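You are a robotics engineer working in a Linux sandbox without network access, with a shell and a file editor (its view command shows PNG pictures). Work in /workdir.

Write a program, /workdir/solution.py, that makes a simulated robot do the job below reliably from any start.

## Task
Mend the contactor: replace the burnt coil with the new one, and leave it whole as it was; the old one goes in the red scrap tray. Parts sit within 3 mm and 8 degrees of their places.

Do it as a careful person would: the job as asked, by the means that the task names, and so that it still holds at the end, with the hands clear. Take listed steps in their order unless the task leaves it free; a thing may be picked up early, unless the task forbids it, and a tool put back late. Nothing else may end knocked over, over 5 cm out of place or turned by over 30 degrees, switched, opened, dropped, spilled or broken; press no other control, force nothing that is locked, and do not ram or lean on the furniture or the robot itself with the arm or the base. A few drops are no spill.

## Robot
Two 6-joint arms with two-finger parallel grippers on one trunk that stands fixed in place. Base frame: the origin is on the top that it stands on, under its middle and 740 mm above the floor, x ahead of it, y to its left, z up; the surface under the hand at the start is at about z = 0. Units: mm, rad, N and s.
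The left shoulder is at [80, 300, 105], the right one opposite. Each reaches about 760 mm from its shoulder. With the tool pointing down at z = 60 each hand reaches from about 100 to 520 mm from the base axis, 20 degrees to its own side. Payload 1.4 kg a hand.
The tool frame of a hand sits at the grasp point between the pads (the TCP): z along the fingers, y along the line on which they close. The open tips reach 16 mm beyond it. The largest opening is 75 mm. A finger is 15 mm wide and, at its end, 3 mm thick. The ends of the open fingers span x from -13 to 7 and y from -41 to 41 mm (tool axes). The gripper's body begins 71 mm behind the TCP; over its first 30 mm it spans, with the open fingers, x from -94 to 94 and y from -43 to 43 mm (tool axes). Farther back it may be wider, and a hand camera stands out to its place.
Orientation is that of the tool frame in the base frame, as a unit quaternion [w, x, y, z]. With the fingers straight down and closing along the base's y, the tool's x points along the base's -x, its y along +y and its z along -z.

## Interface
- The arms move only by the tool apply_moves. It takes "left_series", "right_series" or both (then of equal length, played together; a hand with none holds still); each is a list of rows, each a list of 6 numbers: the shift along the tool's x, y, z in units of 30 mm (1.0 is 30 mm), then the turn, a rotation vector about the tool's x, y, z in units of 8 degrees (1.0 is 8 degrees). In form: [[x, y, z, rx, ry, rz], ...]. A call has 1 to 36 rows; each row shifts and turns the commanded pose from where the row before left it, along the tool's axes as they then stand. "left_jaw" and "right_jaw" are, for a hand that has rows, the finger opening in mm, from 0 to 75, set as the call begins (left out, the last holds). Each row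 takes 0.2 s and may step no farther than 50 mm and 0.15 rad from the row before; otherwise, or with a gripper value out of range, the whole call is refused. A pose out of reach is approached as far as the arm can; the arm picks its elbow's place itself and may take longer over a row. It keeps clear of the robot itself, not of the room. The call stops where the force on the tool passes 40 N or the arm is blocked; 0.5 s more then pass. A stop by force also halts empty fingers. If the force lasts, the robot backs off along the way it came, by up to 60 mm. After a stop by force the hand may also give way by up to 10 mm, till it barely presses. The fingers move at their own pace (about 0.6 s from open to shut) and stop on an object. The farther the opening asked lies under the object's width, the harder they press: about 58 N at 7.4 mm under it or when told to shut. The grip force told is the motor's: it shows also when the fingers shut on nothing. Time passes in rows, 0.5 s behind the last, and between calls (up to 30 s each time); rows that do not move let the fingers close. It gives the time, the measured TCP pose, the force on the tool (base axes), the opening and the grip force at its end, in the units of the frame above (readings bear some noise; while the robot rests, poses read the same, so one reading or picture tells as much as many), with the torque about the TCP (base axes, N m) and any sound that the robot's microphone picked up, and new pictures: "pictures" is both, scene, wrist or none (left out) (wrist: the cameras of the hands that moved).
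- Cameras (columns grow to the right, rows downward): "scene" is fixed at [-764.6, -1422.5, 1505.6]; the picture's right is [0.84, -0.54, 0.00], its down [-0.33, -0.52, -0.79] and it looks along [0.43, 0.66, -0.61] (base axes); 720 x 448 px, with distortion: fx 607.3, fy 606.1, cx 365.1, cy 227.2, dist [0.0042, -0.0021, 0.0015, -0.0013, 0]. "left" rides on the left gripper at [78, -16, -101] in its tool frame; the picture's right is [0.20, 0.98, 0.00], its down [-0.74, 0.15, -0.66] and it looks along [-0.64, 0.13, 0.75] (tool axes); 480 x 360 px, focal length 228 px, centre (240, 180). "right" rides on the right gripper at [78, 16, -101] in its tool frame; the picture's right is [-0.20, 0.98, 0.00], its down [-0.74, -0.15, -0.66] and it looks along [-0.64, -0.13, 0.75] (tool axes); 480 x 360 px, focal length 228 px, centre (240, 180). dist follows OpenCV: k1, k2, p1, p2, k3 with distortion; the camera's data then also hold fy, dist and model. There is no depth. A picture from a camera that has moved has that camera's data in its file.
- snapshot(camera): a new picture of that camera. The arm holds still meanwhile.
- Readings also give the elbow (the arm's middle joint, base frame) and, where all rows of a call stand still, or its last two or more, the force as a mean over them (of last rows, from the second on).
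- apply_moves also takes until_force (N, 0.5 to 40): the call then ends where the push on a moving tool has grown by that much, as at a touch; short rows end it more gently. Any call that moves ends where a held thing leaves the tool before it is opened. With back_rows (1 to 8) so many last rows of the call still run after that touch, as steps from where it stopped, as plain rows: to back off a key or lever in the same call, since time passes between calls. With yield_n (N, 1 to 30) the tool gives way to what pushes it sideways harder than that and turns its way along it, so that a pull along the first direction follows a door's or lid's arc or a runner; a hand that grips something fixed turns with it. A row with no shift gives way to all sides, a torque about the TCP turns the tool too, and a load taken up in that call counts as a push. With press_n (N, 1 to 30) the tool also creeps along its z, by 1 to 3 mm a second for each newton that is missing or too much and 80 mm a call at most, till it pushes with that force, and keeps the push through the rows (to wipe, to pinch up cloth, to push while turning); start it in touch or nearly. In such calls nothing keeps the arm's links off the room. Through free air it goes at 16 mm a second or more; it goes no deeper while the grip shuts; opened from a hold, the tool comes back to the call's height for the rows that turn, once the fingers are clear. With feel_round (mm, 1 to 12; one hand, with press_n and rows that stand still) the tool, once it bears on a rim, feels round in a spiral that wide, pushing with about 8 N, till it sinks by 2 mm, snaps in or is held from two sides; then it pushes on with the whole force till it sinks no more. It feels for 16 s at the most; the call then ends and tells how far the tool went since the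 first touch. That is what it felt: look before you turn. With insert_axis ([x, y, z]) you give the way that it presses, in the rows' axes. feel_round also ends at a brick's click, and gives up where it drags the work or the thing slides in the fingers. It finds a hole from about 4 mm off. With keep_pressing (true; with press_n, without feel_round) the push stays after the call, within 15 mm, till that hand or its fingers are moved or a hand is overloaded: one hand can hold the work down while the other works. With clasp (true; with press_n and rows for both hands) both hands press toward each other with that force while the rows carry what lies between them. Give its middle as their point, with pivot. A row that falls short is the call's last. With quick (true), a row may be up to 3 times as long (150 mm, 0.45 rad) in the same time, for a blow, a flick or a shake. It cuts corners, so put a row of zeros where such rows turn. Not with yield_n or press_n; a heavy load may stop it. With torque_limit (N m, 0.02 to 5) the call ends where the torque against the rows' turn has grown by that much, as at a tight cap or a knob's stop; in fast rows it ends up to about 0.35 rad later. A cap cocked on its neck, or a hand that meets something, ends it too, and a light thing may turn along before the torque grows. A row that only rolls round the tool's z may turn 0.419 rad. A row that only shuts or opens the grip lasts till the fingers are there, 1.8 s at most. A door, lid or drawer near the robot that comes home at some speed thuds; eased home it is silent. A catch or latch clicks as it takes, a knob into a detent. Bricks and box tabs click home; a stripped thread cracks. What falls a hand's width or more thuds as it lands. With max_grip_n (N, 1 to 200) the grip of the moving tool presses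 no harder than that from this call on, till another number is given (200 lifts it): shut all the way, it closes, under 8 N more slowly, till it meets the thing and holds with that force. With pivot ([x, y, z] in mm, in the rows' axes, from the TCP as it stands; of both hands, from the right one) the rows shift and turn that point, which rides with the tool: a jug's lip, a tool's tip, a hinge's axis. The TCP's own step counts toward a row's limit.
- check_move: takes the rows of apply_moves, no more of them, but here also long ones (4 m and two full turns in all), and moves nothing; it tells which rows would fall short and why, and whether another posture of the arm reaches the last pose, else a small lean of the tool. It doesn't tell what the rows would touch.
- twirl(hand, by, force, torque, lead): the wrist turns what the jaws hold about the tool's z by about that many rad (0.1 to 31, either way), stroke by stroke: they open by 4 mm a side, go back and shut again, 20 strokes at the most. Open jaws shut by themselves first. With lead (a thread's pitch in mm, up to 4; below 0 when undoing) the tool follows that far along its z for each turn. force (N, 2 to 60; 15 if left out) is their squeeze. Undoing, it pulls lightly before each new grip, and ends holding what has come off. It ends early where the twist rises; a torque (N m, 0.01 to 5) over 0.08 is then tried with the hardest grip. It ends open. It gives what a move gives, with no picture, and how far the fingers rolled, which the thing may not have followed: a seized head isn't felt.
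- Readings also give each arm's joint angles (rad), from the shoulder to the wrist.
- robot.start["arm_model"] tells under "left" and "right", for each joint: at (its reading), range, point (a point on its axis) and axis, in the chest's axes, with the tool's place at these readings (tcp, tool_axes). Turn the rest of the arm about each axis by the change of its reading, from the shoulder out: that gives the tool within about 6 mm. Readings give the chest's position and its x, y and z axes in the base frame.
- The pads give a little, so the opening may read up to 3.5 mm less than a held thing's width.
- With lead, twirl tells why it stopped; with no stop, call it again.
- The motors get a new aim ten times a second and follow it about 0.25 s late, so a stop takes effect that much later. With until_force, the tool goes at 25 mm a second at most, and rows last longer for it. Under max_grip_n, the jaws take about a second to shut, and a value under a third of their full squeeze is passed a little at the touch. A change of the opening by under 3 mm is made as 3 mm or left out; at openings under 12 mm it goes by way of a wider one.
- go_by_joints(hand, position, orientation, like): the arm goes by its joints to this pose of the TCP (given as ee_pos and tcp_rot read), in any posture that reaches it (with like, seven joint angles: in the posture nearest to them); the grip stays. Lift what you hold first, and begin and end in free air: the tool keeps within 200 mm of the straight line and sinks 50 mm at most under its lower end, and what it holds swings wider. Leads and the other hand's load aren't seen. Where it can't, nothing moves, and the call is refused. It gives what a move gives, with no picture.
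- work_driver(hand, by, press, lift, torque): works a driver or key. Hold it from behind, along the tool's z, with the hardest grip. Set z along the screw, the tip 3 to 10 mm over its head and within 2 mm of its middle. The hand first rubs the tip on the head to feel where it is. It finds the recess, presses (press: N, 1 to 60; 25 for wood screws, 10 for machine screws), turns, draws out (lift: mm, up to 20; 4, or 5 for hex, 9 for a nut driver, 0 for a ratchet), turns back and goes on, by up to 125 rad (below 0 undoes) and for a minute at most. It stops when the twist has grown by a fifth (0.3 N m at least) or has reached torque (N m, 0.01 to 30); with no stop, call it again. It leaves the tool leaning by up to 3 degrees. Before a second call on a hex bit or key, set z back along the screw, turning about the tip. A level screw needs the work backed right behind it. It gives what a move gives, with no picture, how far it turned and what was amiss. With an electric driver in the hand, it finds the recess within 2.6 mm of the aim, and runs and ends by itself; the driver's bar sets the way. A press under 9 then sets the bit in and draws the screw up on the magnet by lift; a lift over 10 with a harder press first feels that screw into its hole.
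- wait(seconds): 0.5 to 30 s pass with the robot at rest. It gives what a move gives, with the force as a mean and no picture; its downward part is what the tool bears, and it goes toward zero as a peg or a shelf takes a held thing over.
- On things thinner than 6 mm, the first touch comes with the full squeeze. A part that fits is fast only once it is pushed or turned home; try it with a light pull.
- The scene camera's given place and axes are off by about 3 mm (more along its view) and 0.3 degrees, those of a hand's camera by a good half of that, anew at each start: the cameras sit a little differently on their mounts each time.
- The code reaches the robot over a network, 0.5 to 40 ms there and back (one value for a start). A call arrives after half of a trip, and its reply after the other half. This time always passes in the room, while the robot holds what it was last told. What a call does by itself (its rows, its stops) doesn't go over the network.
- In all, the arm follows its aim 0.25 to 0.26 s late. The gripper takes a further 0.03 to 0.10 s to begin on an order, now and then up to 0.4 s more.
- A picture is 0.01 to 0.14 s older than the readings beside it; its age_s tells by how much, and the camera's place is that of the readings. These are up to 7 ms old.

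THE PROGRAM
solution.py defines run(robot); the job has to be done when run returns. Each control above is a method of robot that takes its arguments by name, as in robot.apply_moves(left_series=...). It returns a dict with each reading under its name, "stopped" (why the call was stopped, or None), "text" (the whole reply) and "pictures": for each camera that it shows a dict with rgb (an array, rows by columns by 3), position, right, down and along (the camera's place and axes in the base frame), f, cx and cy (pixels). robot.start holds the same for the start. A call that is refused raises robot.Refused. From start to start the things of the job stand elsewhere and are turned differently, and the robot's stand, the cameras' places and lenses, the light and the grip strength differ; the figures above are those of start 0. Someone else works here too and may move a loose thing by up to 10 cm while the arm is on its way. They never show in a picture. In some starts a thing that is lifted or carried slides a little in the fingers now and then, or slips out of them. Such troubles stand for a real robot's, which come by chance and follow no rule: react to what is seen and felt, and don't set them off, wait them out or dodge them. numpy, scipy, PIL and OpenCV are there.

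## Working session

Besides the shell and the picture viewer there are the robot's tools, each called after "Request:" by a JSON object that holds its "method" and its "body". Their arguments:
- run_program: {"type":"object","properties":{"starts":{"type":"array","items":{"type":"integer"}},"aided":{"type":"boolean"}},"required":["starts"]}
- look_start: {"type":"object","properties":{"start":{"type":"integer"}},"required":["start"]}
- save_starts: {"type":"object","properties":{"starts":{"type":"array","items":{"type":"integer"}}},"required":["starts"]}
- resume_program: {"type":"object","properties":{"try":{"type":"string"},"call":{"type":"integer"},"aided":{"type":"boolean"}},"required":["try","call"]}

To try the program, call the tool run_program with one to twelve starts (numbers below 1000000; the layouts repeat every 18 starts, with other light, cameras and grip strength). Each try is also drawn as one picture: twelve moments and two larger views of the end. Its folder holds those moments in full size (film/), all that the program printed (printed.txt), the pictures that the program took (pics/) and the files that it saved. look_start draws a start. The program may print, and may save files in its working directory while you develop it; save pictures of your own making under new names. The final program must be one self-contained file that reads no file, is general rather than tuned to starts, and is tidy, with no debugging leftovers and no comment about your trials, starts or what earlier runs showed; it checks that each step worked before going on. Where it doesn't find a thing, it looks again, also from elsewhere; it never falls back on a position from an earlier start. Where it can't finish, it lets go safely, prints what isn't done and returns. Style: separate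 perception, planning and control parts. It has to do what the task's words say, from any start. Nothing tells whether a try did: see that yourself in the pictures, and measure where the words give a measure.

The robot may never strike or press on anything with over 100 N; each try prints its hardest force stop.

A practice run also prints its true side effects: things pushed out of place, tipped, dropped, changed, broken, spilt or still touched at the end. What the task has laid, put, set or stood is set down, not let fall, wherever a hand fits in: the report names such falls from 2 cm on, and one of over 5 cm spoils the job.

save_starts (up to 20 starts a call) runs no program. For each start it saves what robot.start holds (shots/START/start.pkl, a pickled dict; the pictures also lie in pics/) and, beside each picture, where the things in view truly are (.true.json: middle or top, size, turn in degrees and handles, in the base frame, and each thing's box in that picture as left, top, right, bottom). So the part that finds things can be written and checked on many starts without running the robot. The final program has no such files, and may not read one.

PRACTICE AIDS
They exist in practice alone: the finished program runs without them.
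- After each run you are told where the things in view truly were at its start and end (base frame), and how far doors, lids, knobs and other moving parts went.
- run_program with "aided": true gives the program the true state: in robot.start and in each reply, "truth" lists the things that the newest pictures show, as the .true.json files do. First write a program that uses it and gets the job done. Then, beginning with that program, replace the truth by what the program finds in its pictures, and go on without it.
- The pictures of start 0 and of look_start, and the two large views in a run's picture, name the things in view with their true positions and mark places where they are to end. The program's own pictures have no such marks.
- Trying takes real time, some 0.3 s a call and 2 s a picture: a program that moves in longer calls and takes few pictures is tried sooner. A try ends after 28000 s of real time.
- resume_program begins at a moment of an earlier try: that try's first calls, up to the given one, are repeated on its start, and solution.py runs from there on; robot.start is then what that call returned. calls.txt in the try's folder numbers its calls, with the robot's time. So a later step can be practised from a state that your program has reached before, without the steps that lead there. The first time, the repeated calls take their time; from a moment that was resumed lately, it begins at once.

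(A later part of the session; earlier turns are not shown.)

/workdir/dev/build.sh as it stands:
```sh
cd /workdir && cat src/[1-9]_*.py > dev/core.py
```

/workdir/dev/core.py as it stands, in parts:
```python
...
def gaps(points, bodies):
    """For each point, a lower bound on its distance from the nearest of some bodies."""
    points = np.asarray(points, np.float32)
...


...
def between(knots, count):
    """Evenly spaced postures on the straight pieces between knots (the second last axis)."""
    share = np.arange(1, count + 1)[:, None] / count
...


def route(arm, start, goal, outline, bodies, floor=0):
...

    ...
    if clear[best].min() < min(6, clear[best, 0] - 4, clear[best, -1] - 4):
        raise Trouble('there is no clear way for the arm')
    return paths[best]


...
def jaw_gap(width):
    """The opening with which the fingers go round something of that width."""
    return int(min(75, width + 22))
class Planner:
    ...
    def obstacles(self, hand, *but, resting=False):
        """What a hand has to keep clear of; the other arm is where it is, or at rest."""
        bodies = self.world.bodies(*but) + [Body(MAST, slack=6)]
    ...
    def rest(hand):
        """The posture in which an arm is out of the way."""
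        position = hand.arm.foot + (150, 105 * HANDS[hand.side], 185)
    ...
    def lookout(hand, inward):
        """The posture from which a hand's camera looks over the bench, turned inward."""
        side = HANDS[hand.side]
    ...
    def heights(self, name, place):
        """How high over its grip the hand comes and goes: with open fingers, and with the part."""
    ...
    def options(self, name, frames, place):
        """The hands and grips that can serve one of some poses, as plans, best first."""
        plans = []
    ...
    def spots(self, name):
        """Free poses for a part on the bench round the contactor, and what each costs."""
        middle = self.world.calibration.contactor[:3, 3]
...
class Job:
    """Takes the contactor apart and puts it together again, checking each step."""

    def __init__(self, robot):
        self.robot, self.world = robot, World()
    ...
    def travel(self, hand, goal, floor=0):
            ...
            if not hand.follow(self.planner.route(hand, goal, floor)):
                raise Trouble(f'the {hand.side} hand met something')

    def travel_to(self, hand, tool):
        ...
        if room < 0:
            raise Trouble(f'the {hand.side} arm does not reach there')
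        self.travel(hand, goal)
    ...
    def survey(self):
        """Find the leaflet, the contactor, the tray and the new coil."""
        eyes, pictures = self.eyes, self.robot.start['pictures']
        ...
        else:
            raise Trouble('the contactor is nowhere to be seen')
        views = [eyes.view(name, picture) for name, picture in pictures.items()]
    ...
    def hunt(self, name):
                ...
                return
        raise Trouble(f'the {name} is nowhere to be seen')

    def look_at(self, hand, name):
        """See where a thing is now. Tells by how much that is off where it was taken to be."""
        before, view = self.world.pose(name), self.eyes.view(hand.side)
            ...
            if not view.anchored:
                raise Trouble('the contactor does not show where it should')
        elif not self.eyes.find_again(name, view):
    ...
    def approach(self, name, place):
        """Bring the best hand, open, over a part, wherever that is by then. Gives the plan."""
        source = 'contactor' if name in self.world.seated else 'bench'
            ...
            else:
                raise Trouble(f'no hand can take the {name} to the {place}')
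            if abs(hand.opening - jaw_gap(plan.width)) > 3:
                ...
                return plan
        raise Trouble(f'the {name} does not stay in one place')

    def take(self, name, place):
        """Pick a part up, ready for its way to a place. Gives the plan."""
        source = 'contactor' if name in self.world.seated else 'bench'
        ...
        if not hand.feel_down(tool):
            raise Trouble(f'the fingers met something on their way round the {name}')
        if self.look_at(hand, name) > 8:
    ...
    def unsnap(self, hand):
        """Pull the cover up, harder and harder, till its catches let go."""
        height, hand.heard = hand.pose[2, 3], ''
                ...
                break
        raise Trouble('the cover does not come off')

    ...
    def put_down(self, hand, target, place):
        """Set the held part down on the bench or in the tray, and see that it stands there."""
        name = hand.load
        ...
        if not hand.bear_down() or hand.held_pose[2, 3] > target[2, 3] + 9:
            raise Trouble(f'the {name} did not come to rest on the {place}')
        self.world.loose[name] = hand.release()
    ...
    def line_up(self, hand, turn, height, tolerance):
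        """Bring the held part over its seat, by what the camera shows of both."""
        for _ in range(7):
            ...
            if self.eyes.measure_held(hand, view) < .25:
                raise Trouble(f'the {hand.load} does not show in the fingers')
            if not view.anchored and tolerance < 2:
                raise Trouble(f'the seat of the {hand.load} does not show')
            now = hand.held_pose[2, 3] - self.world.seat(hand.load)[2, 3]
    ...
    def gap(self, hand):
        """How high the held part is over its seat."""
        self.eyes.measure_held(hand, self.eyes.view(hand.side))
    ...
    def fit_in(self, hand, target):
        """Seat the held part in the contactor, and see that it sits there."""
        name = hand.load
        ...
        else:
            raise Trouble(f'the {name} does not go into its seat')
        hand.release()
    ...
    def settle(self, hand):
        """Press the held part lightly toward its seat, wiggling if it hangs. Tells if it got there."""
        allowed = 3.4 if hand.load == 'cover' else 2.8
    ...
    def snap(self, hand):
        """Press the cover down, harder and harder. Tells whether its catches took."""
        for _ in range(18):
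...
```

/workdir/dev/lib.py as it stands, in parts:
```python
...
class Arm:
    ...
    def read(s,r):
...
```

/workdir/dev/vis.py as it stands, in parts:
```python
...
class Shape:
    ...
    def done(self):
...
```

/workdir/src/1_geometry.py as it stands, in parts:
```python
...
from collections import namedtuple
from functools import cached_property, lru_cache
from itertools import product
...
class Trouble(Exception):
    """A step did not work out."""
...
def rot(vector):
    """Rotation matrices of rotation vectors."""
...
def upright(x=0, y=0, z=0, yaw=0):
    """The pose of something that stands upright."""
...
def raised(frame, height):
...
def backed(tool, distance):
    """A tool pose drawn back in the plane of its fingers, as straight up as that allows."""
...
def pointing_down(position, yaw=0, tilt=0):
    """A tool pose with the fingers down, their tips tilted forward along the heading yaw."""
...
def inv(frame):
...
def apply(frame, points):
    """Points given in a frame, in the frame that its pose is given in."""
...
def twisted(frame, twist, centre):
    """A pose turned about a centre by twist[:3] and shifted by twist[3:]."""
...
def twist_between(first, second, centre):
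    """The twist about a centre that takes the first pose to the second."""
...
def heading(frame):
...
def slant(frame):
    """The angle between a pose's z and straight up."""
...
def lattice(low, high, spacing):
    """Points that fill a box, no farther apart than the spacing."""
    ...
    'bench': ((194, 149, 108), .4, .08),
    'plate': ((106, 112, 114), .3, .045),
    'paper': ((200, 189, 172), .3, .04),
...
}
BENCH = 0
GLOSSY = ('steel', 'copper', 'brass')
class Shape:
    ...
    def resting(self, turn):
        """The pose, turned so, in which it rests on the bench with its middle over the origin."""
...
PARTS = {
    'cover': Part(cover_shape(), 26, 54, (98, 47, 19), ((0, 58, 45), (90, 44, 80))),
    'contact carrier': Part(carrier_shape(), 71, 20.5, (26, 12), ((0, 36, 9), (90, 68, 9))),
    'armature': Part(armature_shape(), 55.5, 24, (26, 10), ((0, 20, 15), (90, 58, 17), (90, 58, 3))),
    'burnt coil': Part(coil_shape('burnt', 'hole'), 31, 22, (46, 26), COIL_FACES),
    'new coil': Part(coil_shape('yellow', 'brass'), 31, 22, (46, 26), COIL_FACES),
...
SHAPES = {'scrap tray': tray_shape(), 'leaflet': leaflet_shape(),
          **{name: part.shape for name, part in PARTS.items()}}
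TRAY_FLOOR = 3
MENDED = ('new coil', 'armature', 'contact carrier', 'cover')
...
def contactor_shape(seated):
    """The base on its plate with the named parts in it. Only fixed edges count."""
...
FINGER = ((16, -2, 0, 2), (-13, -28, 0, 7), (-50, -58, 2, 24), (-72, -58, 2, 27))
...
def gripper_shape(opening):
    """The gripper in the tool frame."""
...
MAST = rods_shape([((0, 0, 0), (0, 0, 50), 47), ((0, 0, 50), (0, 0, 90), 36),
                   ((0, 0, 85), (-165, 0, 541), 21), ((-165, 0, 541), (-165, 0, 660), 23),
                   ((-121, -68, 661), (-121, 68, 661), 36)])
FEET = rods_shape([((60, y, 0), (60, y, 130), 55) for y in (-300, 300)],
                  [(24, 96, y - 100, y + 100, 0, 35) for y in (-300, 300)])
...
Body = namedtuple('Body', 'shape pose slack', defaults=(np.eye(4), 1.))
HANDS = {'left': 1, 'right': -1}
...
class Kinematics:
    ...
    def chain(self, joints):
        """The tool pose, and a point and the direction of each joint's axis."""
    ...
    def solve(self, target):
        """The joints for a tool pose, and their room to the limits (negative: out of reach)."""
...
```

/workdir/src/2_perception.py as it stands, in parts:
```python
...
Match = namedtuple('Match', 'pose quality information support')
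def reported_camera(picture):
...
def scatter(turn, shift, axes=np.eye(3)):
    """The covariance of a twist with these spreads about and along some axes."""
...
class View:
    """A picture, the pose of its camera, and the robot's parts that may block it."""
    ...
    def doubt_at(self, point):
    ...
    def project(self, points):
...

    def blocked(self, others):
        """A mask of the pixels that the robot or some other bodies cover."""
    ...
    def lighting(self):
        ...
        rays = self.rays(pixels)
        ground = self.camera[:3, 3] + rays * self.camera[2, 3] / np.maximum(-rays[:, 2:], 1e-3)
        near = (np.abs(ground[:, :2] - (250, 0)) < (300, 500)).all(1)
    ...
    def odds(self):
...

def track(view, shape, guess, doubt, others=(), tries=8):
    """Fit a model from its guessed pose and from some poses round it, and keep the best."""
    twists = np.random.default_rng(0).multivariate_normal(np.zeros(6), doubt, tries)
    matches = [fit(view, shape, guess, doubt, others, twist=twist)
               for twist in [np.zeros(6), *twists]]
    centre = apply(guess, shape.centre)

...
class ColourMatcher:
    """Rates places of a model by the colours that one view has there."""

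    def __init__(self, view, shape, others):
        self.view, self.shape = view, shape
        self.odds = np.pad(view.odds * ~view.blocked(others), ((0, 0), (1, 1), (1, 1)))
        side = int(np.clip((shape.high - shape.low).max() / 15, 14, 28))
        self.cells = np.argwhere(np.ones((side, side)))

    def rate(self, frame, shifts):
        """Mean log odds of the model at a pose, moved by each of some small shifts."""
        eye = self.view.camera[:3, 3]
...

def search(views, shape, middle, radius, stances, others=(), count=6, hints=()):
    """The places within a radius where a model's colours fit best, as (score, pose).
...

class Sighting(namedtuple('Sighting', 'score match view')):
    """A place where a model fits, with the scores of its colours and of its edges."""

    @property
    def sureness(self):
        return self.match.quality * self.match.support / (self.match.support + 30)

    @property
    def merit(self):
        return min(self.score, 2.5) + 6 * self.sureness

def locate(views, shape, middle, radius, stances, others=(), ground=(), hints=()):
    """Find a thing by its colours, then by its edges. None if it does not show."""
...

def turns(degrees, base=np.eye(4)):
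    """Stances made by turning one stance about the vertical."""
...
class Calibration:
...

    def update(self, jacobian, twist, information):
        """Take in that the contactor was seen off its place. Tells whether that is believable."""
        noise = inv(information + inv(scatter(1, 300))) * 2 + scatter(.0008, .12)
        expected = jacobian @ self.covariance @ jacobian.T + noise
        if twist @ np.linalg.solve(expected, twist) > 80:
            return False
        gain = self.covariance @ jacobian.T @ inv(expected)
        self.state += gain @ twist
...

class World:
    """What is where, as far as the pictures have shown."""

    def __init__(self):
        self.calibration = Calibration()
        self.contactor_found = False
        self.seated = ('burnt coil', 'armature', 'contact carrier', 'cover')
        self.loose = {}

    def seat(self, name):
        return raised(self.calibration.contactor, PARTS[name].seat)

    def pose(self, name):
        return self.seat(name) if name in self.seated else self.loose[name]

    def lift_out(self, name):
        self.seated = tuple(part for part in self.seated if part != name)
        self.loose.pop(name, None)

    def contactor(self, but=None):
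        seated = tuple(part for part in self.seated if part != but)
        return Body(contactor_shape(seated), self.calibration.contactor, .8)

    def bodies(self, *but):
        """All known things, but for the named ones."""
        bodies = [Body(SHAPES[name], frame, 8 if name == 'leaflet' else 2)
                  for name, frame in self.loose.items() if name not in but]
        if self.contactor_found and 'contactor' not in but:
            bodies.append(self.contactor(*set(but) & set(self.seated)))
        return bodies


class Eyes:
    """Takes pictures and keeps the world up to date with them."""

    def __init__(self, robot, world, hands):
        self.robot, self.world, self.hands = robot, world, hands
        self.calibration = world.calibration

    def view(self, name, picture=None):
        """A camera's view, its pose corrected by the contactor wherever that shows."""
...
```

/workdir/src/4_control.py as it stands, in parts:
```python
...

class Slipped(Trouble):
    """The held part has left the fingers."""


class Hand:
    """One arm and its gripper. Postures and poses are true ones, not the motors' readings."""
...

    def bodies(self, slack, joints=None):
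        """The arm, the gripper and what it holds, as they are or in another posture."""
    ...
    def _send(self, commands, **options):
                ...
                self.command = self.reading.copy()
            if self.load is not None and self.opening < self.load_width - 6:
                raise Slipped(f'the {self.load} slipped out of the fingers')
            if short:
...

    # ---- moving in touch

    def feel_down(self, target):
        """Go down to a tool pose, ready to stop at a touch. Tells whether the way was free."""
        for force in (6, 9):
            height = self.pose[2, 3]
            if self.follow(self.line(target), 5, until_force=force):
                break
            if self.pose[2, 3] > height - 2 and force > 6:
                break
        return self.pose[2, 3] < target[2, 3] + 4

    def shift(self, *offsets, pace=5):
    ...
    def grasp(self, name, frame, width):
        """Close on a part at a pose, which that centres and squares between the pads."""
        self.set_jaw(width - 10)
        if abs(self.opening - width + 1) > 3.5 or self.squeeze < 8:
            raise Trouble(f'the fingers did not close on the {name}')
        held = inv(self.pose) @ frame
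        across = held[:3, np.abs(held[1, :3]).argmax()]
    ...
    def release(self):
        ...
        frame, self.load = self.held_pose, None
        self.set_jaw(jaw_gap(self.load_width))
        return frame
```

```bash
cd /workdir && cat solution.py && diff <(cat dev/old/src_014/1_geometry.py) src/1_geometry.py | head -150; for f in 2_perception 3_planning 4_control 5_job; do cmp dev/old/src_014/$f.py src/$f.py; done
```

```text
import sys; sys.path.insert(0,'/workdir/dev')
from shim import run
57a58,63
> def backed(tool, distance):
>     """A tool pose drawn back in the plane of its fingers, as straight up as that allows."""
>     way = (0, 0, 1) - tool[2, 1] * tool[:3, 1]
>     return upright(*distance * way / np.linalg.norm(way)) @ tool
> 
> 
92a99,103
> def slant(frame):
>     """The angle between a pose's z and straight up."""
>     return np.arccos(np.clip(frame[..., 2, 2], -1, 1))
> 
> 
167a179,183
>     def rod(self, start, end, radius):
>         along = np.subtract(end, start) / np.linalg.norm(np.subtract(end, start))
>         ring = polygon(0, 0, radius, 8) @ np.linalg.svd(along[None])[2][1:]
>         self.solid('black', np.r_[ring + start, ring + end])
> 
185a202,211
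>     def levels(self, frame):
>         """The heights of its lowest and its highest point at a pose."""
>         heights = apply(frame, self.corners)[:, 2]
>         return heights.min(), heights.max()
> 
>     def resting(self, turn):
>         """The pose, turned so, in which it rests on the bench with its middle over the origin."""
>         frame = pose(turn, -turn @ self.centre)
>         return raised(frame, -self.levels(frame)[0])
> 
238c264
<     return shape.finish(shape.solids)
---
>     return shape.finish(shape.solids[1:])
244c270
<     for material, raised, outline in (
---
>     for material, relief, outline in (
250c276
<         face = [(z * .566 - 100 - raised, y, z) for y, z in outline]
---
>         face = [(z * .566 - 100 - relief, y, z) for y, z in outline]
257,259c283,287
< # width: across the fingers; seat: height of its foot in the contactor; grip: height of the
< # grasp point over its foot; gates: heights over the seat at which it is lined up on its way in.
< Part = namedtuple('Part', 'shape width seat grip gates')
---
> # seat: height of its foot in the contactor; grip: height of the usual grasp point over its foot;
> # gates: heights over the seat at which it is lined up on its way in; faces: pairs of flat faces
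> # to close on, the usual pair first, each as (heading of the hand, width, height of their middle).
> Part = namedtuple('Part', 'shape seat grip gates faces')
> COIL_FACES = ((0, 46, 15), (90, 38, 15))
261,265c289,293
<     'cover': Part(cover_shape(), 58, 26, 54, (98, 47, 19)),
<     'contact carrier': Part(carrier_shape(), 36, 71, 20.5, (26, 12)),
<     'armature': Part(armature_shape(), 20, 55.5, 24, (26, 10)),
<     'burnt coil': Part(coil_shape('burnt', 'hole'), 46, 31, 25, (46, 26)),
<     'new coil': Part(coil_shape('yellow', 'brass'), 46, 31, 25, (46, 26)),
---
>     'cover': Part(cover_shape(), 26, 54, (98, 47, 19), ((0, 58, 45), (90, 44, 80))),
>     'contact carrier': Part(carrier_shape(), 71, 20.5, (26, 12), ((0, 36, 9), (90, 68, 9))),
>     'armature': Part(armature_shape(), 55.5, 24, (26, 10), ((0, 20, 15), (90, 58, 17), (90, 58, 3))),
>     'burnt coil': Part(coil_shape('burnt', 'hole'), 31, 22, (46, 26), COIL_FACES),
>     'new coil': Part(coil_shape('yellow', 'brass'), 31, 22, (46, 26), COIL_FACES),
269a298
> MENDED = ('new coil', 'armature', 'contact carrier', 'cover')
312,313c341,342
< def links_shape(links):
<     """Round links, each given by its two ends and its radius."""
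---
> def rods_shape(rods, boxes=()):
>     """A piece of the robot: round rods, each given by its ends and its radius, and boxes."""
315,319c344,347
<     for start, end, radius in links:
<         along = np.subtract(end, start) / np.linalg.norm(np.subtract(end, start))
<         across = np.linalg.svd(along[None])[2][1:]
<         ring = polygon(0, 0, radius, 8) @ across
<         shape.solid('black', np.r_[ring + start, ring + end])
---
>     for rod in rods:
>         shape.rod(*rod)
>     for box in boxes:
>         shape.box('black', *box, '')
323,325c351,355
< MAST = links_shape([((0, 0, 0), (0, 0, 50), 47), ((0, 0, 50), (0, 0, 90), 36),
<                     ((0, 0, 85), (-165, 0, 541), 21), ((-165, 0, 541), (-165, 0, 660), 23),
<                     ((-121, -68, 661), (-121, 68, 661), 36)])
---
> MAST = rods_shape([((0, 0, 0), (0, 0, 50), 47), ((0, 0, 50), (0, 0, 90), 36),
>                    ((0, 0, 85), (-165, 0, 541), 21), ((-165, 0, 541), (-165, 0, 660), 23),
>                    ((-121, -68, 661), (-121, 68, 661), 36)])
> FEET = rods_shape([((60, y, 0), (60, y, 130), 55) for y in (-300, 300)],
>                   [(24, 96, y - 100, y + 100, 0, 35) for y in (-300, 300)])
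387,391c417,421
<         return links_shape([(self.foot, shoulder + (0, 0, 30), 45),
<                             (shoulder, elbow + .15 * (elbow - shoulder), 43),
<                             (elbow + .15 * (elbow - wrist), wrist + .12 * (wrist - elbow), 46),
<                             (wrist, apply(tool, np.array([-44, 0, -90])), 45),
<                             (*apply(tool, np.array([[0, 0, -115], [98, 0, -105]])), 24)])
---
>         return rods_shape([(self.foot, shoulder + (0, 0, 30), 45),
>                            (shoulder, elbow + .15 * (elbow - shoulder), 43),
>                            (elbow + .15 * (elbow - wrist), wrist + .12 * (wrist - elbow), 46),
>                            (wrist, apply(tool, np.array([-44, 0, -90])), 45),
>                            (*apply(tool, np.array([[0, 0, -115], [98, 0, -105]])), 24)])
```

```bash
cd /workdir && python - <<'EOF'
import numpy as np
def rgb(l,rg,bg):
    g=l-(rg+bg)/3; return tuple(int(round(np.exp(x)-15)) for x in (g+rg,g,g+bg))
for n,t in dict(plate=(4.88,-.04,.015),red=(4.34,.81,-.24),tray=(4.3,1.15,-.17),copper=(4.77,.57,-.53),yellow=(4.74,.21,-1.15),burnt=(3.93,.19,-.12),hole=(3.42,.11,-.06),brass=(4.35,.21,-.85)).items(): print(n,rgb(*t))
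p='src/1_geometry.py'; s=open(p).read()
def rep(a,b):
    global s
    assert s.count(a)==1,(a,s.count(a))
    s=s.replace(a,b)
a=s.index("    'plate': (("); b=s.index("BENCH = 0")
s=s[:a]+f"""    'plate': ({rgb(4.88,-.04,.015)}, .3, .045),
    'paper': ((200, 189, 172), .3, .04),
    'black': ((58, 55, 53), .5, .05),
    'steel': ((140, 135, 130), .75, .09),
    'grey': ((165, 158, 147), .3, .04),
    'red': ({rgb(4.34,.81,-.24)}, .35, .15),
    'tray': ({rgb(4.3,1.15,-.17)}, .45, .22),
    'copper': ({rgb(4.77,.57,-.53)}, .5, .27),
    'yellow': ({rgb(4.74,.21,-1.15)}, .4, .21),
    'burnt': ({rgb(3.93,.19,-.12)}, .5, .085),
    'hole': ({rgb(3.42,.11,-.06)}, .6, .085),
    'brass': ({rgb(4.35,.21,-.85)}, .7, .38),
}}
"""+s[b:]
open(p,'w').write(s)

p='src/2_perception.py'; s=open(p).read()
a=s.index('    def blocked(self, others)'); b=s.index('        ground = self.camera[:3, 3] + rays')
s=s[:a]+'''    def paint(self, rate):
        """A picture of small whole numbers, worked out from the rays of every fourth pixel."""
        pixels = np.mgrid[2:self.size[0]:4, 2:self.size[1]:4].T
        values = rate(self.rays(pixels.reshape(-1, 2))).reshape(pixels.shape[:2])
        return cv2.resize(values.astype(np.uint8), tuple(self.size), interpolation=cv2.INTER_NEAREST)

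    def blocked(self, others):
        """A mask of the pixels that the robot or some other bodies cover."""
        return self.paint(lambda rays: sum(np.isfinite(self.entries(rays, body)).any(0)
                                           for body in [*others, *self.blockers])) > 0

    def lighting(self):
        """The picture's brightness and colour cast, told by how the bench looks in it."""
        pixels = np.mgrid[2:self.size[0]:4, 2:self.size[1]:4].T.reshape(-1, 2)
        rays = self.rays(pixels)
'''+s[b:]
rep('''def track(view, shape, guess, doubt, others=(), tries=8):
    """Fit a model from its guessed pose and from some poses round it, and keep the best."""
    twists = np.random.default_rng(0).multivariate_normal(np.zeros(6), doubt, tries)
    matches = [fit(view, shape, guess, doubt, others, twist=twist)
               for twist in [np.zeros(6), *twists]]
''','''def track(view, shape, guess, doubt, others=(), tries=8):
    """Fit a model from its guessed pose and from some poses round it, and keep the best."""
    twists = np.random.default_rng(0).multivariate_normal(np.zeros(6), doubt, tries)
    matches = [fit(view, shape, guess, doubt, others, twist=twist)
               for twist in [np.zeros(6), *twists]]
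''')
rep('''    """Rates places of a model by the colours that one view has there."""

    def __init__(self, view, shape, others):
        self.view, self.shape = view, shape
        self.odds = np.pad(view.odds * ~view.blocked(others), ((0, 0), (1, 1), (1, 1)))
''','''    """Rates places of a model by the colours that one view has there.

    Other bodies are masked out, but for the ground: those on which the thing may lie."""

    def __init__(self, view, shape, others, ground):
        self.view, self.shape = view, shape
        behind = view.paint(lambda rays: view.cast(rays, ground)[1])
        explained = np.take_along_axis(view.odds, behind[None], 0).clip(0) * (behind != BENCH)
        self.odds = np.pad((view.odds - explained) * ~view.blocked(others), ((0, 0), (1, 1), (1, 1)))
''')
a=s.index('def search(views'); b=s.index('class Sighting')
s=s[:a]+'''# How a thing may be off a pose that it was tried in: the spreads of its turn and of its shift.
STANDING = (.006, .006, .12), (12, 12, 1.5)
LYING_ANYHOW = (.15, .15, .15), (8, 8, 6)


def scan(matchers, middle, radius, stances, step):
    """The best place for each stance on each tile of the area round a point, as (score, pose)."""
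    size = np.ptp(matchers[0].shape.corners, axis=0).max()
    distance = min(np.linalg.norm(matcher.view.camera[:3, 3] - middle) for matcher in matchers)
    reach = int(np.ceil(min(max(distance / 8, size / 6, 35), radius) / step))
    width, shifts, tiles = (2 * reach + 1) * step, grid(step, reach), []
    for centre in middle + grid(width, int(radius / width + .5)):
        near = shifts[np.linalg.norm(centre + shifts - middle, axis=1) <= radius]
        facing = [matcher for matcher in matchers if matcher.view.sees(
            centre + grid((width + size) / 6, 3) + (0, 0, 20), ()).any()]
        if len(near) and facing:
            tiles.append((centre, near, facing))

    def best(stance, centre, near, facing):
        score = sum(matcher.rate(upright(*centre) @ stance, near) for matcher in facing)
        return score.max(), upright(*centre + near[score.argmax()]) @ stance

    if len(stances) > 30:
        samples = stances[::len(stances) // 8 | 1]
        tiles = sorted(tiles, key=lambda tile: -max(best(s, *tile)[0] for s in samples))[:4]
    return [best(stance, *tile) for tile in tiles for stance in stances]


def search(views, shape, middle, radius, stances, others=(), ground=(), freedom=STANDING,
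           count=6, hints=()):
    """The places within a radius where a model's colours fit best, as (score, pose).

    The stances are the poses about the origin in which the thing may stand or lie.
    Hints are poses that are rated and given in any case."""
    matchers = [ColourMatcher(view, shape, others, ground) for view in views]
    step = min(np.ptp(shape.corners, axis=0).max() / 10, 18)
    found = scan(matchers, np.array([*middle[:2], 0]), radius, stances, step)
    places = [(sum(matcher.rate(hint, np.zeros((1, 3)))[0] for matcher in matchers), hint)
              for hint in hints]
    if freedom is STANDING:
        rounds = [(lattice((0, 0, -.14), (0, 0, .14), .071), grid(step / 3, 3))]
    else:
        cube = lattice((-1, -1, -1), (1, 1, 1), 1)
        rounds = [(cube * turn, lattice((-2, -2, -2), (2, 2, 2), 1) * step / 2) for turn in (.22, .11)]
    for score, frame in sorted(found, key=lambda item: -item[0])[:count]:
        for turns_tried, shifts in rounds:
            trials = [twisted(frame, np.r_[turn, 0, 0, 0], apply(frame, shape.centre))
                      for turn in turns_tried]
            scores = sum(np.array([matcher.rate(trial, shifts) for trial in trials])
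                         for matcher in matchers)
            turn, shift = np.unravel_index(scores.argmax(), scores.shape)
            score, frame = scores.max(), upright(*shifts[shift]) @ trials[turn]
        places.append((score, frame))
    return places


'''+s[b:]
a=s.index('def locate(views'); b=s.index('def turns(degrees')
s=s[:a]+'''def locate(views, shape, middle, radius, stances, others=(), ground=(), freedom=STANDING, hints=()):
    """Find a thing by its colours, then by its edges. Gives the sightings."""
    count = 6 if freedom is STANDING else 12
    places = search(views, shape, middle, radius, stances, others, ground, freedom, count, hints)
    return [Sighting(score, fit(view, shape, frame, scatter(*freedom) + view.doubt_at(frame[:3, 3]),
                                [*others, *ground], (6, 4, 2.5, 1.5)), view)
            for score, frame in places if score > -.5 for view in views]


def best_of(sightings):
    nothing = Sighting(-9, Match(np.eye(4), 0, None, 0), None)
    return max(sightings, default=nothing, key=lambda sighting: sighting.merit)


'''+s[b:]
rep('''    def update(self, jacobian, twist, information):
        """Take in that the contactor was seen off its place. Tells whether that is believable."""
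        noise = inv(information + inv(scatter(1, 300))) * 2 + scatter(.0008, .12)
        expected = jacobian @ self.covariance @ jacobian.T + noise
        if twist @ np.linalg.solve(expected, twist) > 80:
            return False
''','''    def update(self, jacobian, twist, match):
        """Take in that the contactor was seen off its place. Tells whether that is believable."""
        noise = inv(match.information + inv(scatter(1, 300))) * 2 + scatter(.0008, .12)
        expected = jacobian @ self.covariance @ jacobian.T + noise
        if twist @ np.linalg.solve(expected, twist) > 300 * match.quality ** 3 + match.support / 20:
            return False
''')
a=s.index('class World:')
s=s[:a]+'''class World:
    """What is where, as far as the pictures have shown.

    A part is seated in the contactor, loose at a known pose, lost since some pose, or in a hand."""

    def __init__(self):
        self.calibration = Calibration()
        self.contactor_found = False
        self.seated = ('burnt coil', *MENDED[1:])
        self.loose, self.lost = {}, {}
        self.shunned = []   # places on the bench that turned out not to be free

    def seat(self, name):
        return raised(self.calibration.contactor, PARTS[name].seat)

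    def pose(self, name):
        return self.seat(name) if name in self.seated else self.loose[name]

    def forget(self, name):
        self.seated = tuple(part for part in self.seated if part != name)
        self.loose.pop(name, None)
        self.lost.pop(name, None)

    def lose(self, name, last):
        self.forget(name)
        self.lost[name] = last

    def put(self, name, frame):
        """Note a loose thing's pose. It looks the same turned half round: the nearer way counts."""
        last = self.loose.get(name, self.lost.get(name, frame))
        self.forget(name)
        self.loose[name] = max(frame, frame @ upright(yaw=np.pi),
                               key=lambda way: np.sum(way[:3, :3] * last[:3, :3]))

    def contactor(self, but=None):
        seated = tuple(part for part in self.seated if part != but)
        return Body(contactor_shape(seated), self.calibration.contactor, .8)

    def body(self, name):
        if name == 'contactor':
            return self.contactor()
        return Body(SHAPES[name], self.loose[name], 8 if name == 'leaflet' else 2)

    def bodies(self, *but):
        """All known things, but for the named ones."""
        bodies = [self.body(name) for name in self.loose if name not in but]
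        if self.contactor_found and 'contactor' not in but:
            bodies.append(self.contactor(*set(but) & set(self.seated)))
        return bodies

    def holders(self):
        """The known things that a part may be in or on."""
        return ['contactor'] + ['scrap tray'] * ('scrap tray' in self.loose)

    def place_of(self, name):
        """What a part is in, on or against: the 'contactor', the 'scrap tray' or the 'bench'."""
        points = apply(self.pose(name), lattice(SHAPES[name].low, SHAPES[name].high, 15))
        for place in self.holders():
            shape, frame, _ = self.body(place)
            if (np.abs(apply(inv(frame), points)[:, :2]) < shape.high[:2] + 3).all(1).any():
                return place
        return 'bench'

    def astray(self, name):
        """Whether a loose part lies anyhow, rather than standing upright on the bare bench."""
        return name in PARTS and name in self.loose and (
            slant(self.loose[name]) > .12 or self.loose[name][2, 3] > 12
            or self.place_of(name) != 'bench')

    def in_tray(self, name):
        if name not in self.loose or 'scrap tray' not in self.loose:
            return False
        local = inv(self.loose['scrap tray']) @ self.loose[name]
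        return bool((np.abs(apply(local, SHAPES[name].centre)) < (62, 47, 34)).all())


class Eyes:
    """Takes pictures and keeps the world up to date with them."""

    def __init__(self, robot, world, hands):
        self.robot, self.world, self.hands = robot, world, hands
        self.calibration = world.calibration

    def view(self, name, picture=None):
        """A camera's view, its pose corrected by the contactor wherever that shows."""
        if picture is None:
            picture = self.robot.snapshot(camera=name)['pictures'][name]
        view, effect = self._view(name, picture)
        if self.world.contactor_found and self._calibrate(view, effect):
            view, _ = self._view(name, picture)
            view.anchored = True
        return view

    def _view(self, name, picture):
        own = self.hands.get(name)
        if own is None:
            camera, effect = self.calibration.camera(name, reported_camera(picture))
        else:
            camera, effect = self.calibration.camera(name, own.mount, own.arm.chain(own.joints))
        blockers = [Body(MAST), Body(FEET, slack=-3)]
        for hand in self.hands.values():
            blockers += hand.bodies(2)[1:] if hand is own else hand.bodies(4)
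        view = View(picture, camera, blockers, effect @ self.calibration.covariance @ effect.T)
        return view, effect

    def _calibrate(self, view, effect):
        shape, frame, _ = self.world.contactor()
        centre, others = apply(frame, shape.centre), self.world.bodies('contactor')
        jacobian = self.calibration.seeming(effect, centre)
        doubt = jacobian @ self.calibration.covariance @ jacobian.T + scatter(.003, .7)
        blur = np.sqrt(np.trace(doubt[3:, 3:])) * view.focal[0] / max(view.project(centre)[1], 90)
        if blur < 5:
            match = track(view, shape, frame, 2 * doubt, others, 2)
        else:
            match = track(view, shape, frame, 2 * doubt, others, 8)
            stances = turns((-6, 0, 6), upright(yaw=heading(frame)))
            for _, place in search([view], shape, centre, 60, stances, others, count=3):
                twist = twist_between(frame, place, centre)
                rival = fit(view, shape, frame, 2 * doubt, others, (8, 6, 4, 2.5, 1.5), twist)
                match = max(match, rival, key=lambda m: m.quality)
        return (match.quality > .42 and match.support > 50 and self.calibration.update(
            jacobian, twist_between(frame, match.pose, centre), match))

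    # ---- finding things. Each method tells whether the thing shows, and notes where it is.

    def find_contactor(self, views):
        sighting = best_of(locate(views, self.world.contactor().shape, (270, 0), 380,
                                  turns(range(-90, 91, 15)), self.world.bodies()))
        if sighting.score > .4 and sighting.match.quality > .45:
            self.calibration.put_contactor(sighting.match.pose)
            self.world.contactor_found = True
        return self.world.contactor_found

    def find_leaflet(self, views):
        sighting = best_of(locate(views, SHAPES['leaflet'], (480, 0), 330, turns(range(-63, 64, 9))))
        if sighting.score > .5 and sighting.match.quality > .4:
            self.world.loose['leaflet'] = sighting.match.pose
        return 'leaflet' in self.world.loose

    def _accept(self, name, sightings, least):
        sighting = best_of(sightings)
        if sighting.merit > least and sighting.match.quality > .3:
            self.world.put(name, sighting.match.pose)
            return True
        return False

    def find_standing(self, name, views, middle, radius, stances=None, least=2.4):
        """Look round a point for a thing that stands on the bench."""
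        hints = [self.world.loose[name]] if name in self.world.loose else []
        return self._accept(name, locate(
            views, SHAPES[name], middle, radius, stances or turns(range(0, 180, 15)),
            self.world.bodies(name), hints=hints), least)

    def _surroundings(self, name):
        """The bodies that can only hide a stray part, and those that it may lie on."""
        holders = self.world.holders()
        return (self.world.bodies(name, *holders),
                [self.world.body(holder)._replace(slack=0) for holder in holders])

    def find_fallen(self, name, views, middle, radius):
        """Look round a point for a part that may lie any way up, also on the contactor."""
        shape, (others, ground) = SHAPES[name], self._surroundings(name)
        tips = np.radians([(0, 0, 0), (180, 0, 0), (90, 0, 0), (0, 90, 0), (125, 0, 0), (0, 145, 0)])
        stances = [stance for i, tip in enumerate(tips) for stance in
                   turns(range(0, 360 if i > 1 else 180, 20), shape.resting(rot(tip)))]
        contactor, sightings = self.calibration.contactor[:3, 3], []
        areas = [(middle, radius, 2)]
        if np.linalg.norm((middle - contactor)[:2]) < radius:
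            areas += [(contactor, 50, level) for level in (30, 58, 86)]
        for centre, reach, level in areas:
            sightings += locate(views, shape, centre, reach, [raised(s, level) for s in stances],
                                others, ground, LYING_ANYHOW)
        return self._accept(name, sightings, 3.4)

    def find_again(self, name, view):
        """Look for a loose thing where it was, then as far round as it may have been moved."""
        known = self.world.loose[name]
        if self.world.astray(name):
            others, ground = self._surroundings(name)
            stance = upright(*-known[:2, 3]) @ known
            return self._accept(name, locate([view], SHAPES[name], known[:3, 3], 15, [stance], others,
                                             ground, LYING_ANYHOW, [known]), 2.6)
        stances = turns((-12, 0, 12), upright(yaw=heading(known)))
        return (self.find_standing(name, [view], known[:3, 3], 25, stances, 3.9)
                or self.find_standing(name, [view], known[:3, 3], 160, least=3))

    # ---- close looks

    def refine(self, name, view):
        """Correct the pose of a loose part that has only just been seen."""
        known = self.world.loose[name]
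        turn = .04 if self.world.astray(name) else (.006, .006, .04)
        doubt = scatter(turn, 2.5) + view.doubt_at(known[:3, 3]) / 4
        others, ground = self._surroundings(name)
        match = track(view, SHAPES[name], known, doubt, [*others, *ground])
        if match.quality > .35 and match.support > 50:
            self.world.put(name, match.pose)

    def sits(self, name, view):
        """Whether a part shows in its seat."""
        seat = self.world.seat(name)
        match = track(view, SHAPES[name], seat, scatter(.03, 2), self.world.bodies(name))
        twist = twist_between(seat, match.pose, apply(seat, SHAPES[name].centre))
        return (match.quality > .3 and np.linalg.norm(twist[:3]) < .1
                and np.abs(twist[3:]).max() < 3.2)

    def measure_held(self, hand, view):
        """Update where the held part is in the fingers. Tells whether it shows there."""
        shape, tool, others = SHAPES[hand.load], hand.pose, self.world.bodies()
        guess, doubt = hand.held_pose, scatter((.012, .05, .012), (2.5, 1.5, 2.5), tool[:3, :3])
        view.blockers = [body for body in view.blockers if body.shape is not shape]
        match = track(view, shape, guess, doubt, others)
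        if match.quality < .5:
            down = backed(tool, -1)[:3, 3] - tool[:3, 3]
            slides = [twisted(guess, np.r_[turn * tool[:3, 1], slide * down], tool[:3, 3])
                      for slide in range(0, 28, 3) for turn in (-.3, -.15, 0, .15, .3)]
            slid = max((fit(view, shape, frame, doubt, others) for frame in slides),
                       key=lambda m: m.quality)
            if slid.quality > match.quality + .08:
                match = slid
        if match.quality > .28:
            hand.load_pose = inv(tool) @ match.pose
        view.blockers.append(Body(shape, hand.held_pose, 3))
        return match.quality > .28

    def bare(self, view, name, frame):
        """Whether the bench is bare where a part is to stand and round it, as far as that shows."""
        shape = SHAPES[name]
        points = apply(frame, lattice(shape.low - 15, shape.high + 15, 7)) * (1, 1, 0)
        pixels = view.project(points[view.sees(points, self.world.bodies())])[0]
        column, row = pixels.round().astype(int).T
        return (view.odds[BENCH, row, column] < -1.8).sum() < .12 * len(pixels) + 20
'''
s=s.replace('''def track(view, shape, guess, doubt, others=(), tries=8):''','''def track(view, shape, guess, doubt, others=(), tries=8):''')
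open(p,'w').write(s)
EOF
grep -n "def lattice" -A4 src/1_geometry.py
```

```text
plate (113, 118, 120)
red (128, 48, 35)
tray (153, 38, 30)
copper (191, 101, 53)
yellow (178, 142, 35)
burnt (45, 35, 29)
hole (19, 15, 13)
brass (103, 81, 26)
117:def lattice(low, high, spacing):
118-    """Points that fill a box, no farther apart than the spacing."""
119-    lines = [np.linspace(a, b, int(np.ceil((b - a) / spacing)) + 1) for a, b in zip(low, high)]
120-    return np.array(list(product(*lines)))
121-
```

```bash
cd /workdir && cat > src/3_planning.py <<'EOF'


# =============================================================================
# Planning
# =============================================================================

# pose: that of the tool in the part's frame; width: that of the part between the fingers.
Grip = namedtuple('Grip', 'cost pose width')
# target: the pose in which the part is to be left; place: what it is then in or on.
Plan = namedtuple('Plan', 'cost hand grip target place')


def ranked(options):
    """The possible ones of some grips or plans, cheapest first."""
    return sorted((option for option in options if option.cost < np.inf), key=lambda o: o.cost)


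# ---- keeping clear

def gaps(points, bodies, exact=False):
    """For each point, a lower bound on its distance from the nearest of some bodies."""
    points = np.asarray(points, np.float32)
    least = np.full(points.shape[:-1], np.inf, np.float32)
    for body in bodies:
        local = apply(inv(body.pose).astype(np.float32), points.reshape(-1, 3)).T
        for planes in body.shape.planes if exact else body.shape.bulk:
            gap = (planes[:, :3] @ local + planes[:, 3:]).max(0) - body.slack
            least = np.minimum(least, gap.reshape(least.shape))
    return least


@lru_cache
def hand_outline(opening, fine=False):
    """Balls (x, y, z, radius in the tool frame) that outline a hand."""
    points = [np.unique(gripper_shape(opening).corners, axis=0),
              lattice((-90, -46, -64), (8, 46, -64), 12 if fine else 33)]
    if fine:
        z, far, *faces = np.transpose(FINGER[::-1])
        points.append([(x, side * (opening / 2 + np.interp(level, z, y)), level)
                       for level, y, side in product(range(16, -60, -4), faces, (-1, 1))
                       for x in np.linspace(np.interp(level, z, far), 7, 6)])
    balls = [(80, 0, -105, 30), (40, 0, -112, 20), (-44, 0, -120, 42), (-44, 0, -170, 45)]
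    return np.r_[np.pad(np.vstack(points), ((0, 0), (0, 1))), balls]


def clearance(arm, joints, outline, bodies):
    """How far the hand and the forearm stay from some bodies, and from the bench."""
    tool, points, _ = arm.chain(joints)
    share = np.linspace(0, 1, 5)[:, None]
    forearm = points[..., 2:3, :] * (1 - share) + points[..., 3:4, :] * share
    centres = np.concatenate([apply(tool, outline[:, :3]), forearm], -2)
    radii = np.r_[outline[:, 3], [45] * 5]
    return (gaps(centres, bodies) - radii).min(-1), (centres[..., 2] - radii).min(-1)


def between(knots, count):
    """Evenly spaced postures on the straight pieces between knots (the second last axis)."""
    share = np.arange(1, count + 1)[:, None] / count
    pieces = knots[..., :-1, None, :] * (1 - share) + knots[..., 1:, None, :] * share
    return np.concatenate([knots[..., :1, :], pieces.reshape(knots.shape[:-2] + (-1, 6))], -2)


def detours(arm, start, goal):
    """Pairs of postures to pass through: over the straight way, at various heights."""
    line = between(np.array([start, goal]), 4)
    tools = arm.tool(line)
    low, high = sorted(tools[[0, -1], 2, 3])
    levels = np.array([low + 25, high, high + 20, high + 50])
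    joints, room = arm.solve(np.array([[raised(tool, level - tool[2, 3]) for level in levels]
                                       for tool in tools]))
    stops = [(i, joints[i, j]) for i, j in np.argwhere(room > .02)]
    return np.array([line[[1, 3]]] + [(a, b) for (i, a), (j, b) in product(stops, stops) if i < j])


def route(arm, start, goal, outline, bodies, cruise, laden):
    """A path of postures that keeps clear of some bodies, and at a cruising height over the bench.

    A load is carried no higher than need be."""
    def rate(vias):
        ends = np.ones((len(vias), 1, 1))
        paths = between(np.concatenate([ends * start, vias, ends * goal], 1), 12)
        clear, height = clearance(arm, paths, outline, bodies)
        steps = (np.linalg.norm(np.diff(arm.tool(paths)[..., :3, 3], axis=1), axis=2)
                 + 60 * np.linalg.norm(np.diff(paths, axis=1), axis=2))
        toll = (1 + (np.maximum(0, 32 - clear) / 9) ** 2 + (np.maximum(0, cruise - height) / 12) ** 2
                + laden * height / 60)
        costs = (steps * np.maximum(toll[:, 1:], toll[:, :-1])).sum(1)
        best = costs.argmin()
        return vias[best], paths[best], np.minimum(clear, height)[best], np.cumsum(np.r_[0, steps[best]])

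    vias, random = detours(arm, start, goal), np.random.default_rng(0)
    for spread in (.3, .25, .2, .15, .1, .07, .05, .03):
        best, path, clear, way = rate(vias)
        if (clear >= np.minimum(24, np.minimum(clear[0] + way / 5, clear[-1] + (way[-1] - way) / 5)) - 2).all():
            break
        shaken = best + spread * random.normal(size=(60, 2, 6)) * (1, 1, 1, 1, .5, 1)
        vias = np.r_[best[None], shaken.clip(*(arm.limits + (.06, -.06)).T)]
    if clear.min() < min(6, clear[0] - 4, clear[-1] - 4):
        raise Trouble('there is no clear way for the arm')
    return path


# ---- grips

def jaw_gap(width):
    """The opening with which the fingers go round something of that width."""
    return int(min(75, width + 18))


def usual_grips(name, for_contactor):
    """Grips from above on an upright part. A coil on the bench may be held either way."""
    part = PARTS[name]
    faces = part.faces if 'coil' in name and not for_contactor else part.faces[:1]
    return [Grip(abs(tilt - 15) / 12, pointing_down((0, 0, part.grip), *np.radians([yaw + way, tilt])), width)
            for (yaw, width, _), way, tilt in product(faces, (0, 180), range(0, 41, 5))]


@lru_cache
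def pinches(name):
    """Grips on a part from all round and of all depths. The more of the pads bears, the better."""
    part, grips = [Body(SHAPES[name], slack=0)], []
    pad = lattice((-28, 0, -13), (7, 0, 16), 2)
    pad = pad[pad[:, 0] > np.interp(pad[:, 2], *np.transpose(FINGER[::-1])[:2])]
    for yaw, width, height in PARTS[name].faces:
        tools = np.array([
            pointing_down((0, 0, height), *np.radians([yaw + way, tilt])) @ upright(-2, 0, depth - 16)
            for way, tilt, depth in product((0, 180), range(0, 360, 5), range(-18, 19, 3))])
        areas = 4 * (gaps(apply(tools, pad + (0, width / 2 - 1, 0)), part, True) < 0).sum(1)
        outline = hand_outline(width + 6, True)
        clear = (gaps(apply(tools, outline[:, :3]), part, True) - outline[:, 3]).min(1)
        grips += [Grip(2 + 400 / area, tool, width)
                  for tool, area, free in zip(tools, areas, clear > 2) if free and area > 45]
    return grips


def fitted(name, grip, frame, bodies=()):
    """A grip, dearer if the hand has little room or slants much for the part being at a pose."""
    tool, outline = frame @ grip.pose, hand_outline(jaw_gap(grip.width), True)
    tilt = np.pi - slant(tool)
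    if tilt > 1:
        return grip._replace(cost=np.inf)
    points, foot = apply(tool, outline[:, :3]), SHAPES[name].levels(frame)[0]
    clear = (points[:, 2] - outline[:, 3]).min() - foot * (foot < 6)
    if bodies and clear > 2:
        way = [points, *(apply(backed(tool, back), outline[:, :3]) for back in (10, 25))]
        clear = min(clear, (gaps(way, bodies, True) - outline[:, 3]).min() + 1)
    return grip._replace(cost=grip.cost + 2 * tilt ** 2 + 10 / clear if clear > 2 else np.inf)


def stances(name):
    """The ways in which a part can be laid on the bench: upright, then on a side or an end."""
    ways = [(1, 0, 0), (-1, 0, 0)] + [(0, 1, 0), (0, -1, 0)] * (name != 'armature')
    return [np.eye(4)] + [SHAPES[name].resting(rot(np.pi / 2 * np.array(way))) for way in ways]


def leaned(name, stance, grip):
    """A stance, or one so near that the part drops into it, if that spares the hand much slant."""
    tool = stance @ grip.pose
    lean = np.clip(np.pi - slant(tool) - np.radians(40), 0, .2) * np.sign(tool[2, 0])
    if abs(lean) < .01:
        return stance
    return SHAPES[name].resting(rot(-lean * tool[:3, 1]) @ stance[:3, :3])


def distinct(plans, count):
    """For each hand, the first few of some plans whose grips differ in more than depth."""
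    kinds = {}
    for plan in plans:
        turn = tuple((3 * plan.grip.pose[:3, :3]).round().ravel())
        kinds.setdefault(plan.hand, {}).setdefault(turn, plan)
    return [plan for kind in kinds.values() for plan in list(kind.values())[:count]]


def open_height(name, frame, tool):
    """How far over a tool pose its open fingers are well clear of a part."""
    return SHAPES[name].levels(frame)[1] - tool[2, 3] + 42


class Planner:
    """Chooses hands, grips, places and ways."""

    def __init__(self, world, hands):
        self.world, self.hands = world, hands
        self.random = np.random.default_rng(0)
        self.whim = 0   # by how much costs are shaken, so that what has failed is not repeated

    def _shaken(self, cost):
        return cost + self.whim * self.random.random()

    def obstacles(self, hand, *but, resting=False):
        """What a hand has to keep clear of; the other arm is where it is, or at rest."""
        bodies = self.world.bodies(*but) + [Body(MAST, slack=6), Body(FEET, slack=5)]
        for other in self.hands.values():
            if other is not hand:
                bodies += other.bodies(35, self.rest(other) if resting else None)
        return bodies

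    # ---- postures and ways

    @staticmethod
    def rest(hand):
        """The posture in which an arm is out of the way."""
        position = hand.arm.foot + (150, 105 * HANDS[hand.side], 185)
        return hand.arm.solve(pointing_down(position, 0, .35))[0]

    @staticmethod
    def lookout(hand, inward):
        """The posture from which a hand's camera looks over the bench, turned inward."""
        side = HANDS[hand.side]
        position = hand.arm.foot + (170 * np.cos(inward / 4), -side * 170 * np.sin(inward / 4), 185)
        return hand.arm.solve(pointing_down(position, -side * inward, .3))[0]

    def viewpoints(self, point):
        """Hands and postures from which a camera sees a point well: best first, no two alike."""
        found, chosen, point = [], [], np.array([*point[:2], 20])
        for hand in self.hands.values():
            bearing, bodies = np.arctan2(*(point - hand.arm.foot)[1::-1]), self.obstacles(hand, resting=True)
            for distance, pitch, swing in product((250, 310, 400, 520), (.2, .45, .7, .95), (-1, -.5, 0, .5, 1)):
                eye = point - distance * pointing_down(point, bearing + swing, pitch)[:3, 2]
                tool = pointing_down(eye, bearing + swing, pitch - .35) @ upright(*-hand.mount[:3, 3])
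                joints, room = hand.arm.solve(tool)
                clear, height = clearance(hand.arm, joints, hand_outline(75), bodies)
                if room > .05 and clear > 20 and height > 110:
                    hidden = gaps(np.linspace(eye, point, 30)[:-4], self.world.bodies()).min() < 0
                    found.append((self._shaken(distance / 70 + pitch + 3 * hidden), hand, joints, eye))
        for _, hand, joints, eye in sorted(found, key=lambda item: item[0]):
            if all(np.linalg.norm(eye - other) > 130 for _, _, other in chosen):
                chosen.append((hand, joints, eye))
        return [(hand, joints) for hand, joints, _ in chosen]

    def route(self, hand, goal, start=None):
        outline = hand_outline(round(hand.opening))
        if hand.load:
            load = apply(hand.load_pose, lattice(SHAPES[hand.load].low, SHAPES[hand.load].high, 35))
            outline = np.r_[outline, np.pad(load, ((0, 0), (0, 1)))]
        cruise = 130 if self.world.lost else 58
        return route(hand.arm, hand.joints if start is None else start, goal, outline,
                     self.obstacles(hand), cruise, bool(hand.load))

    def lift(self, name, frame, place):
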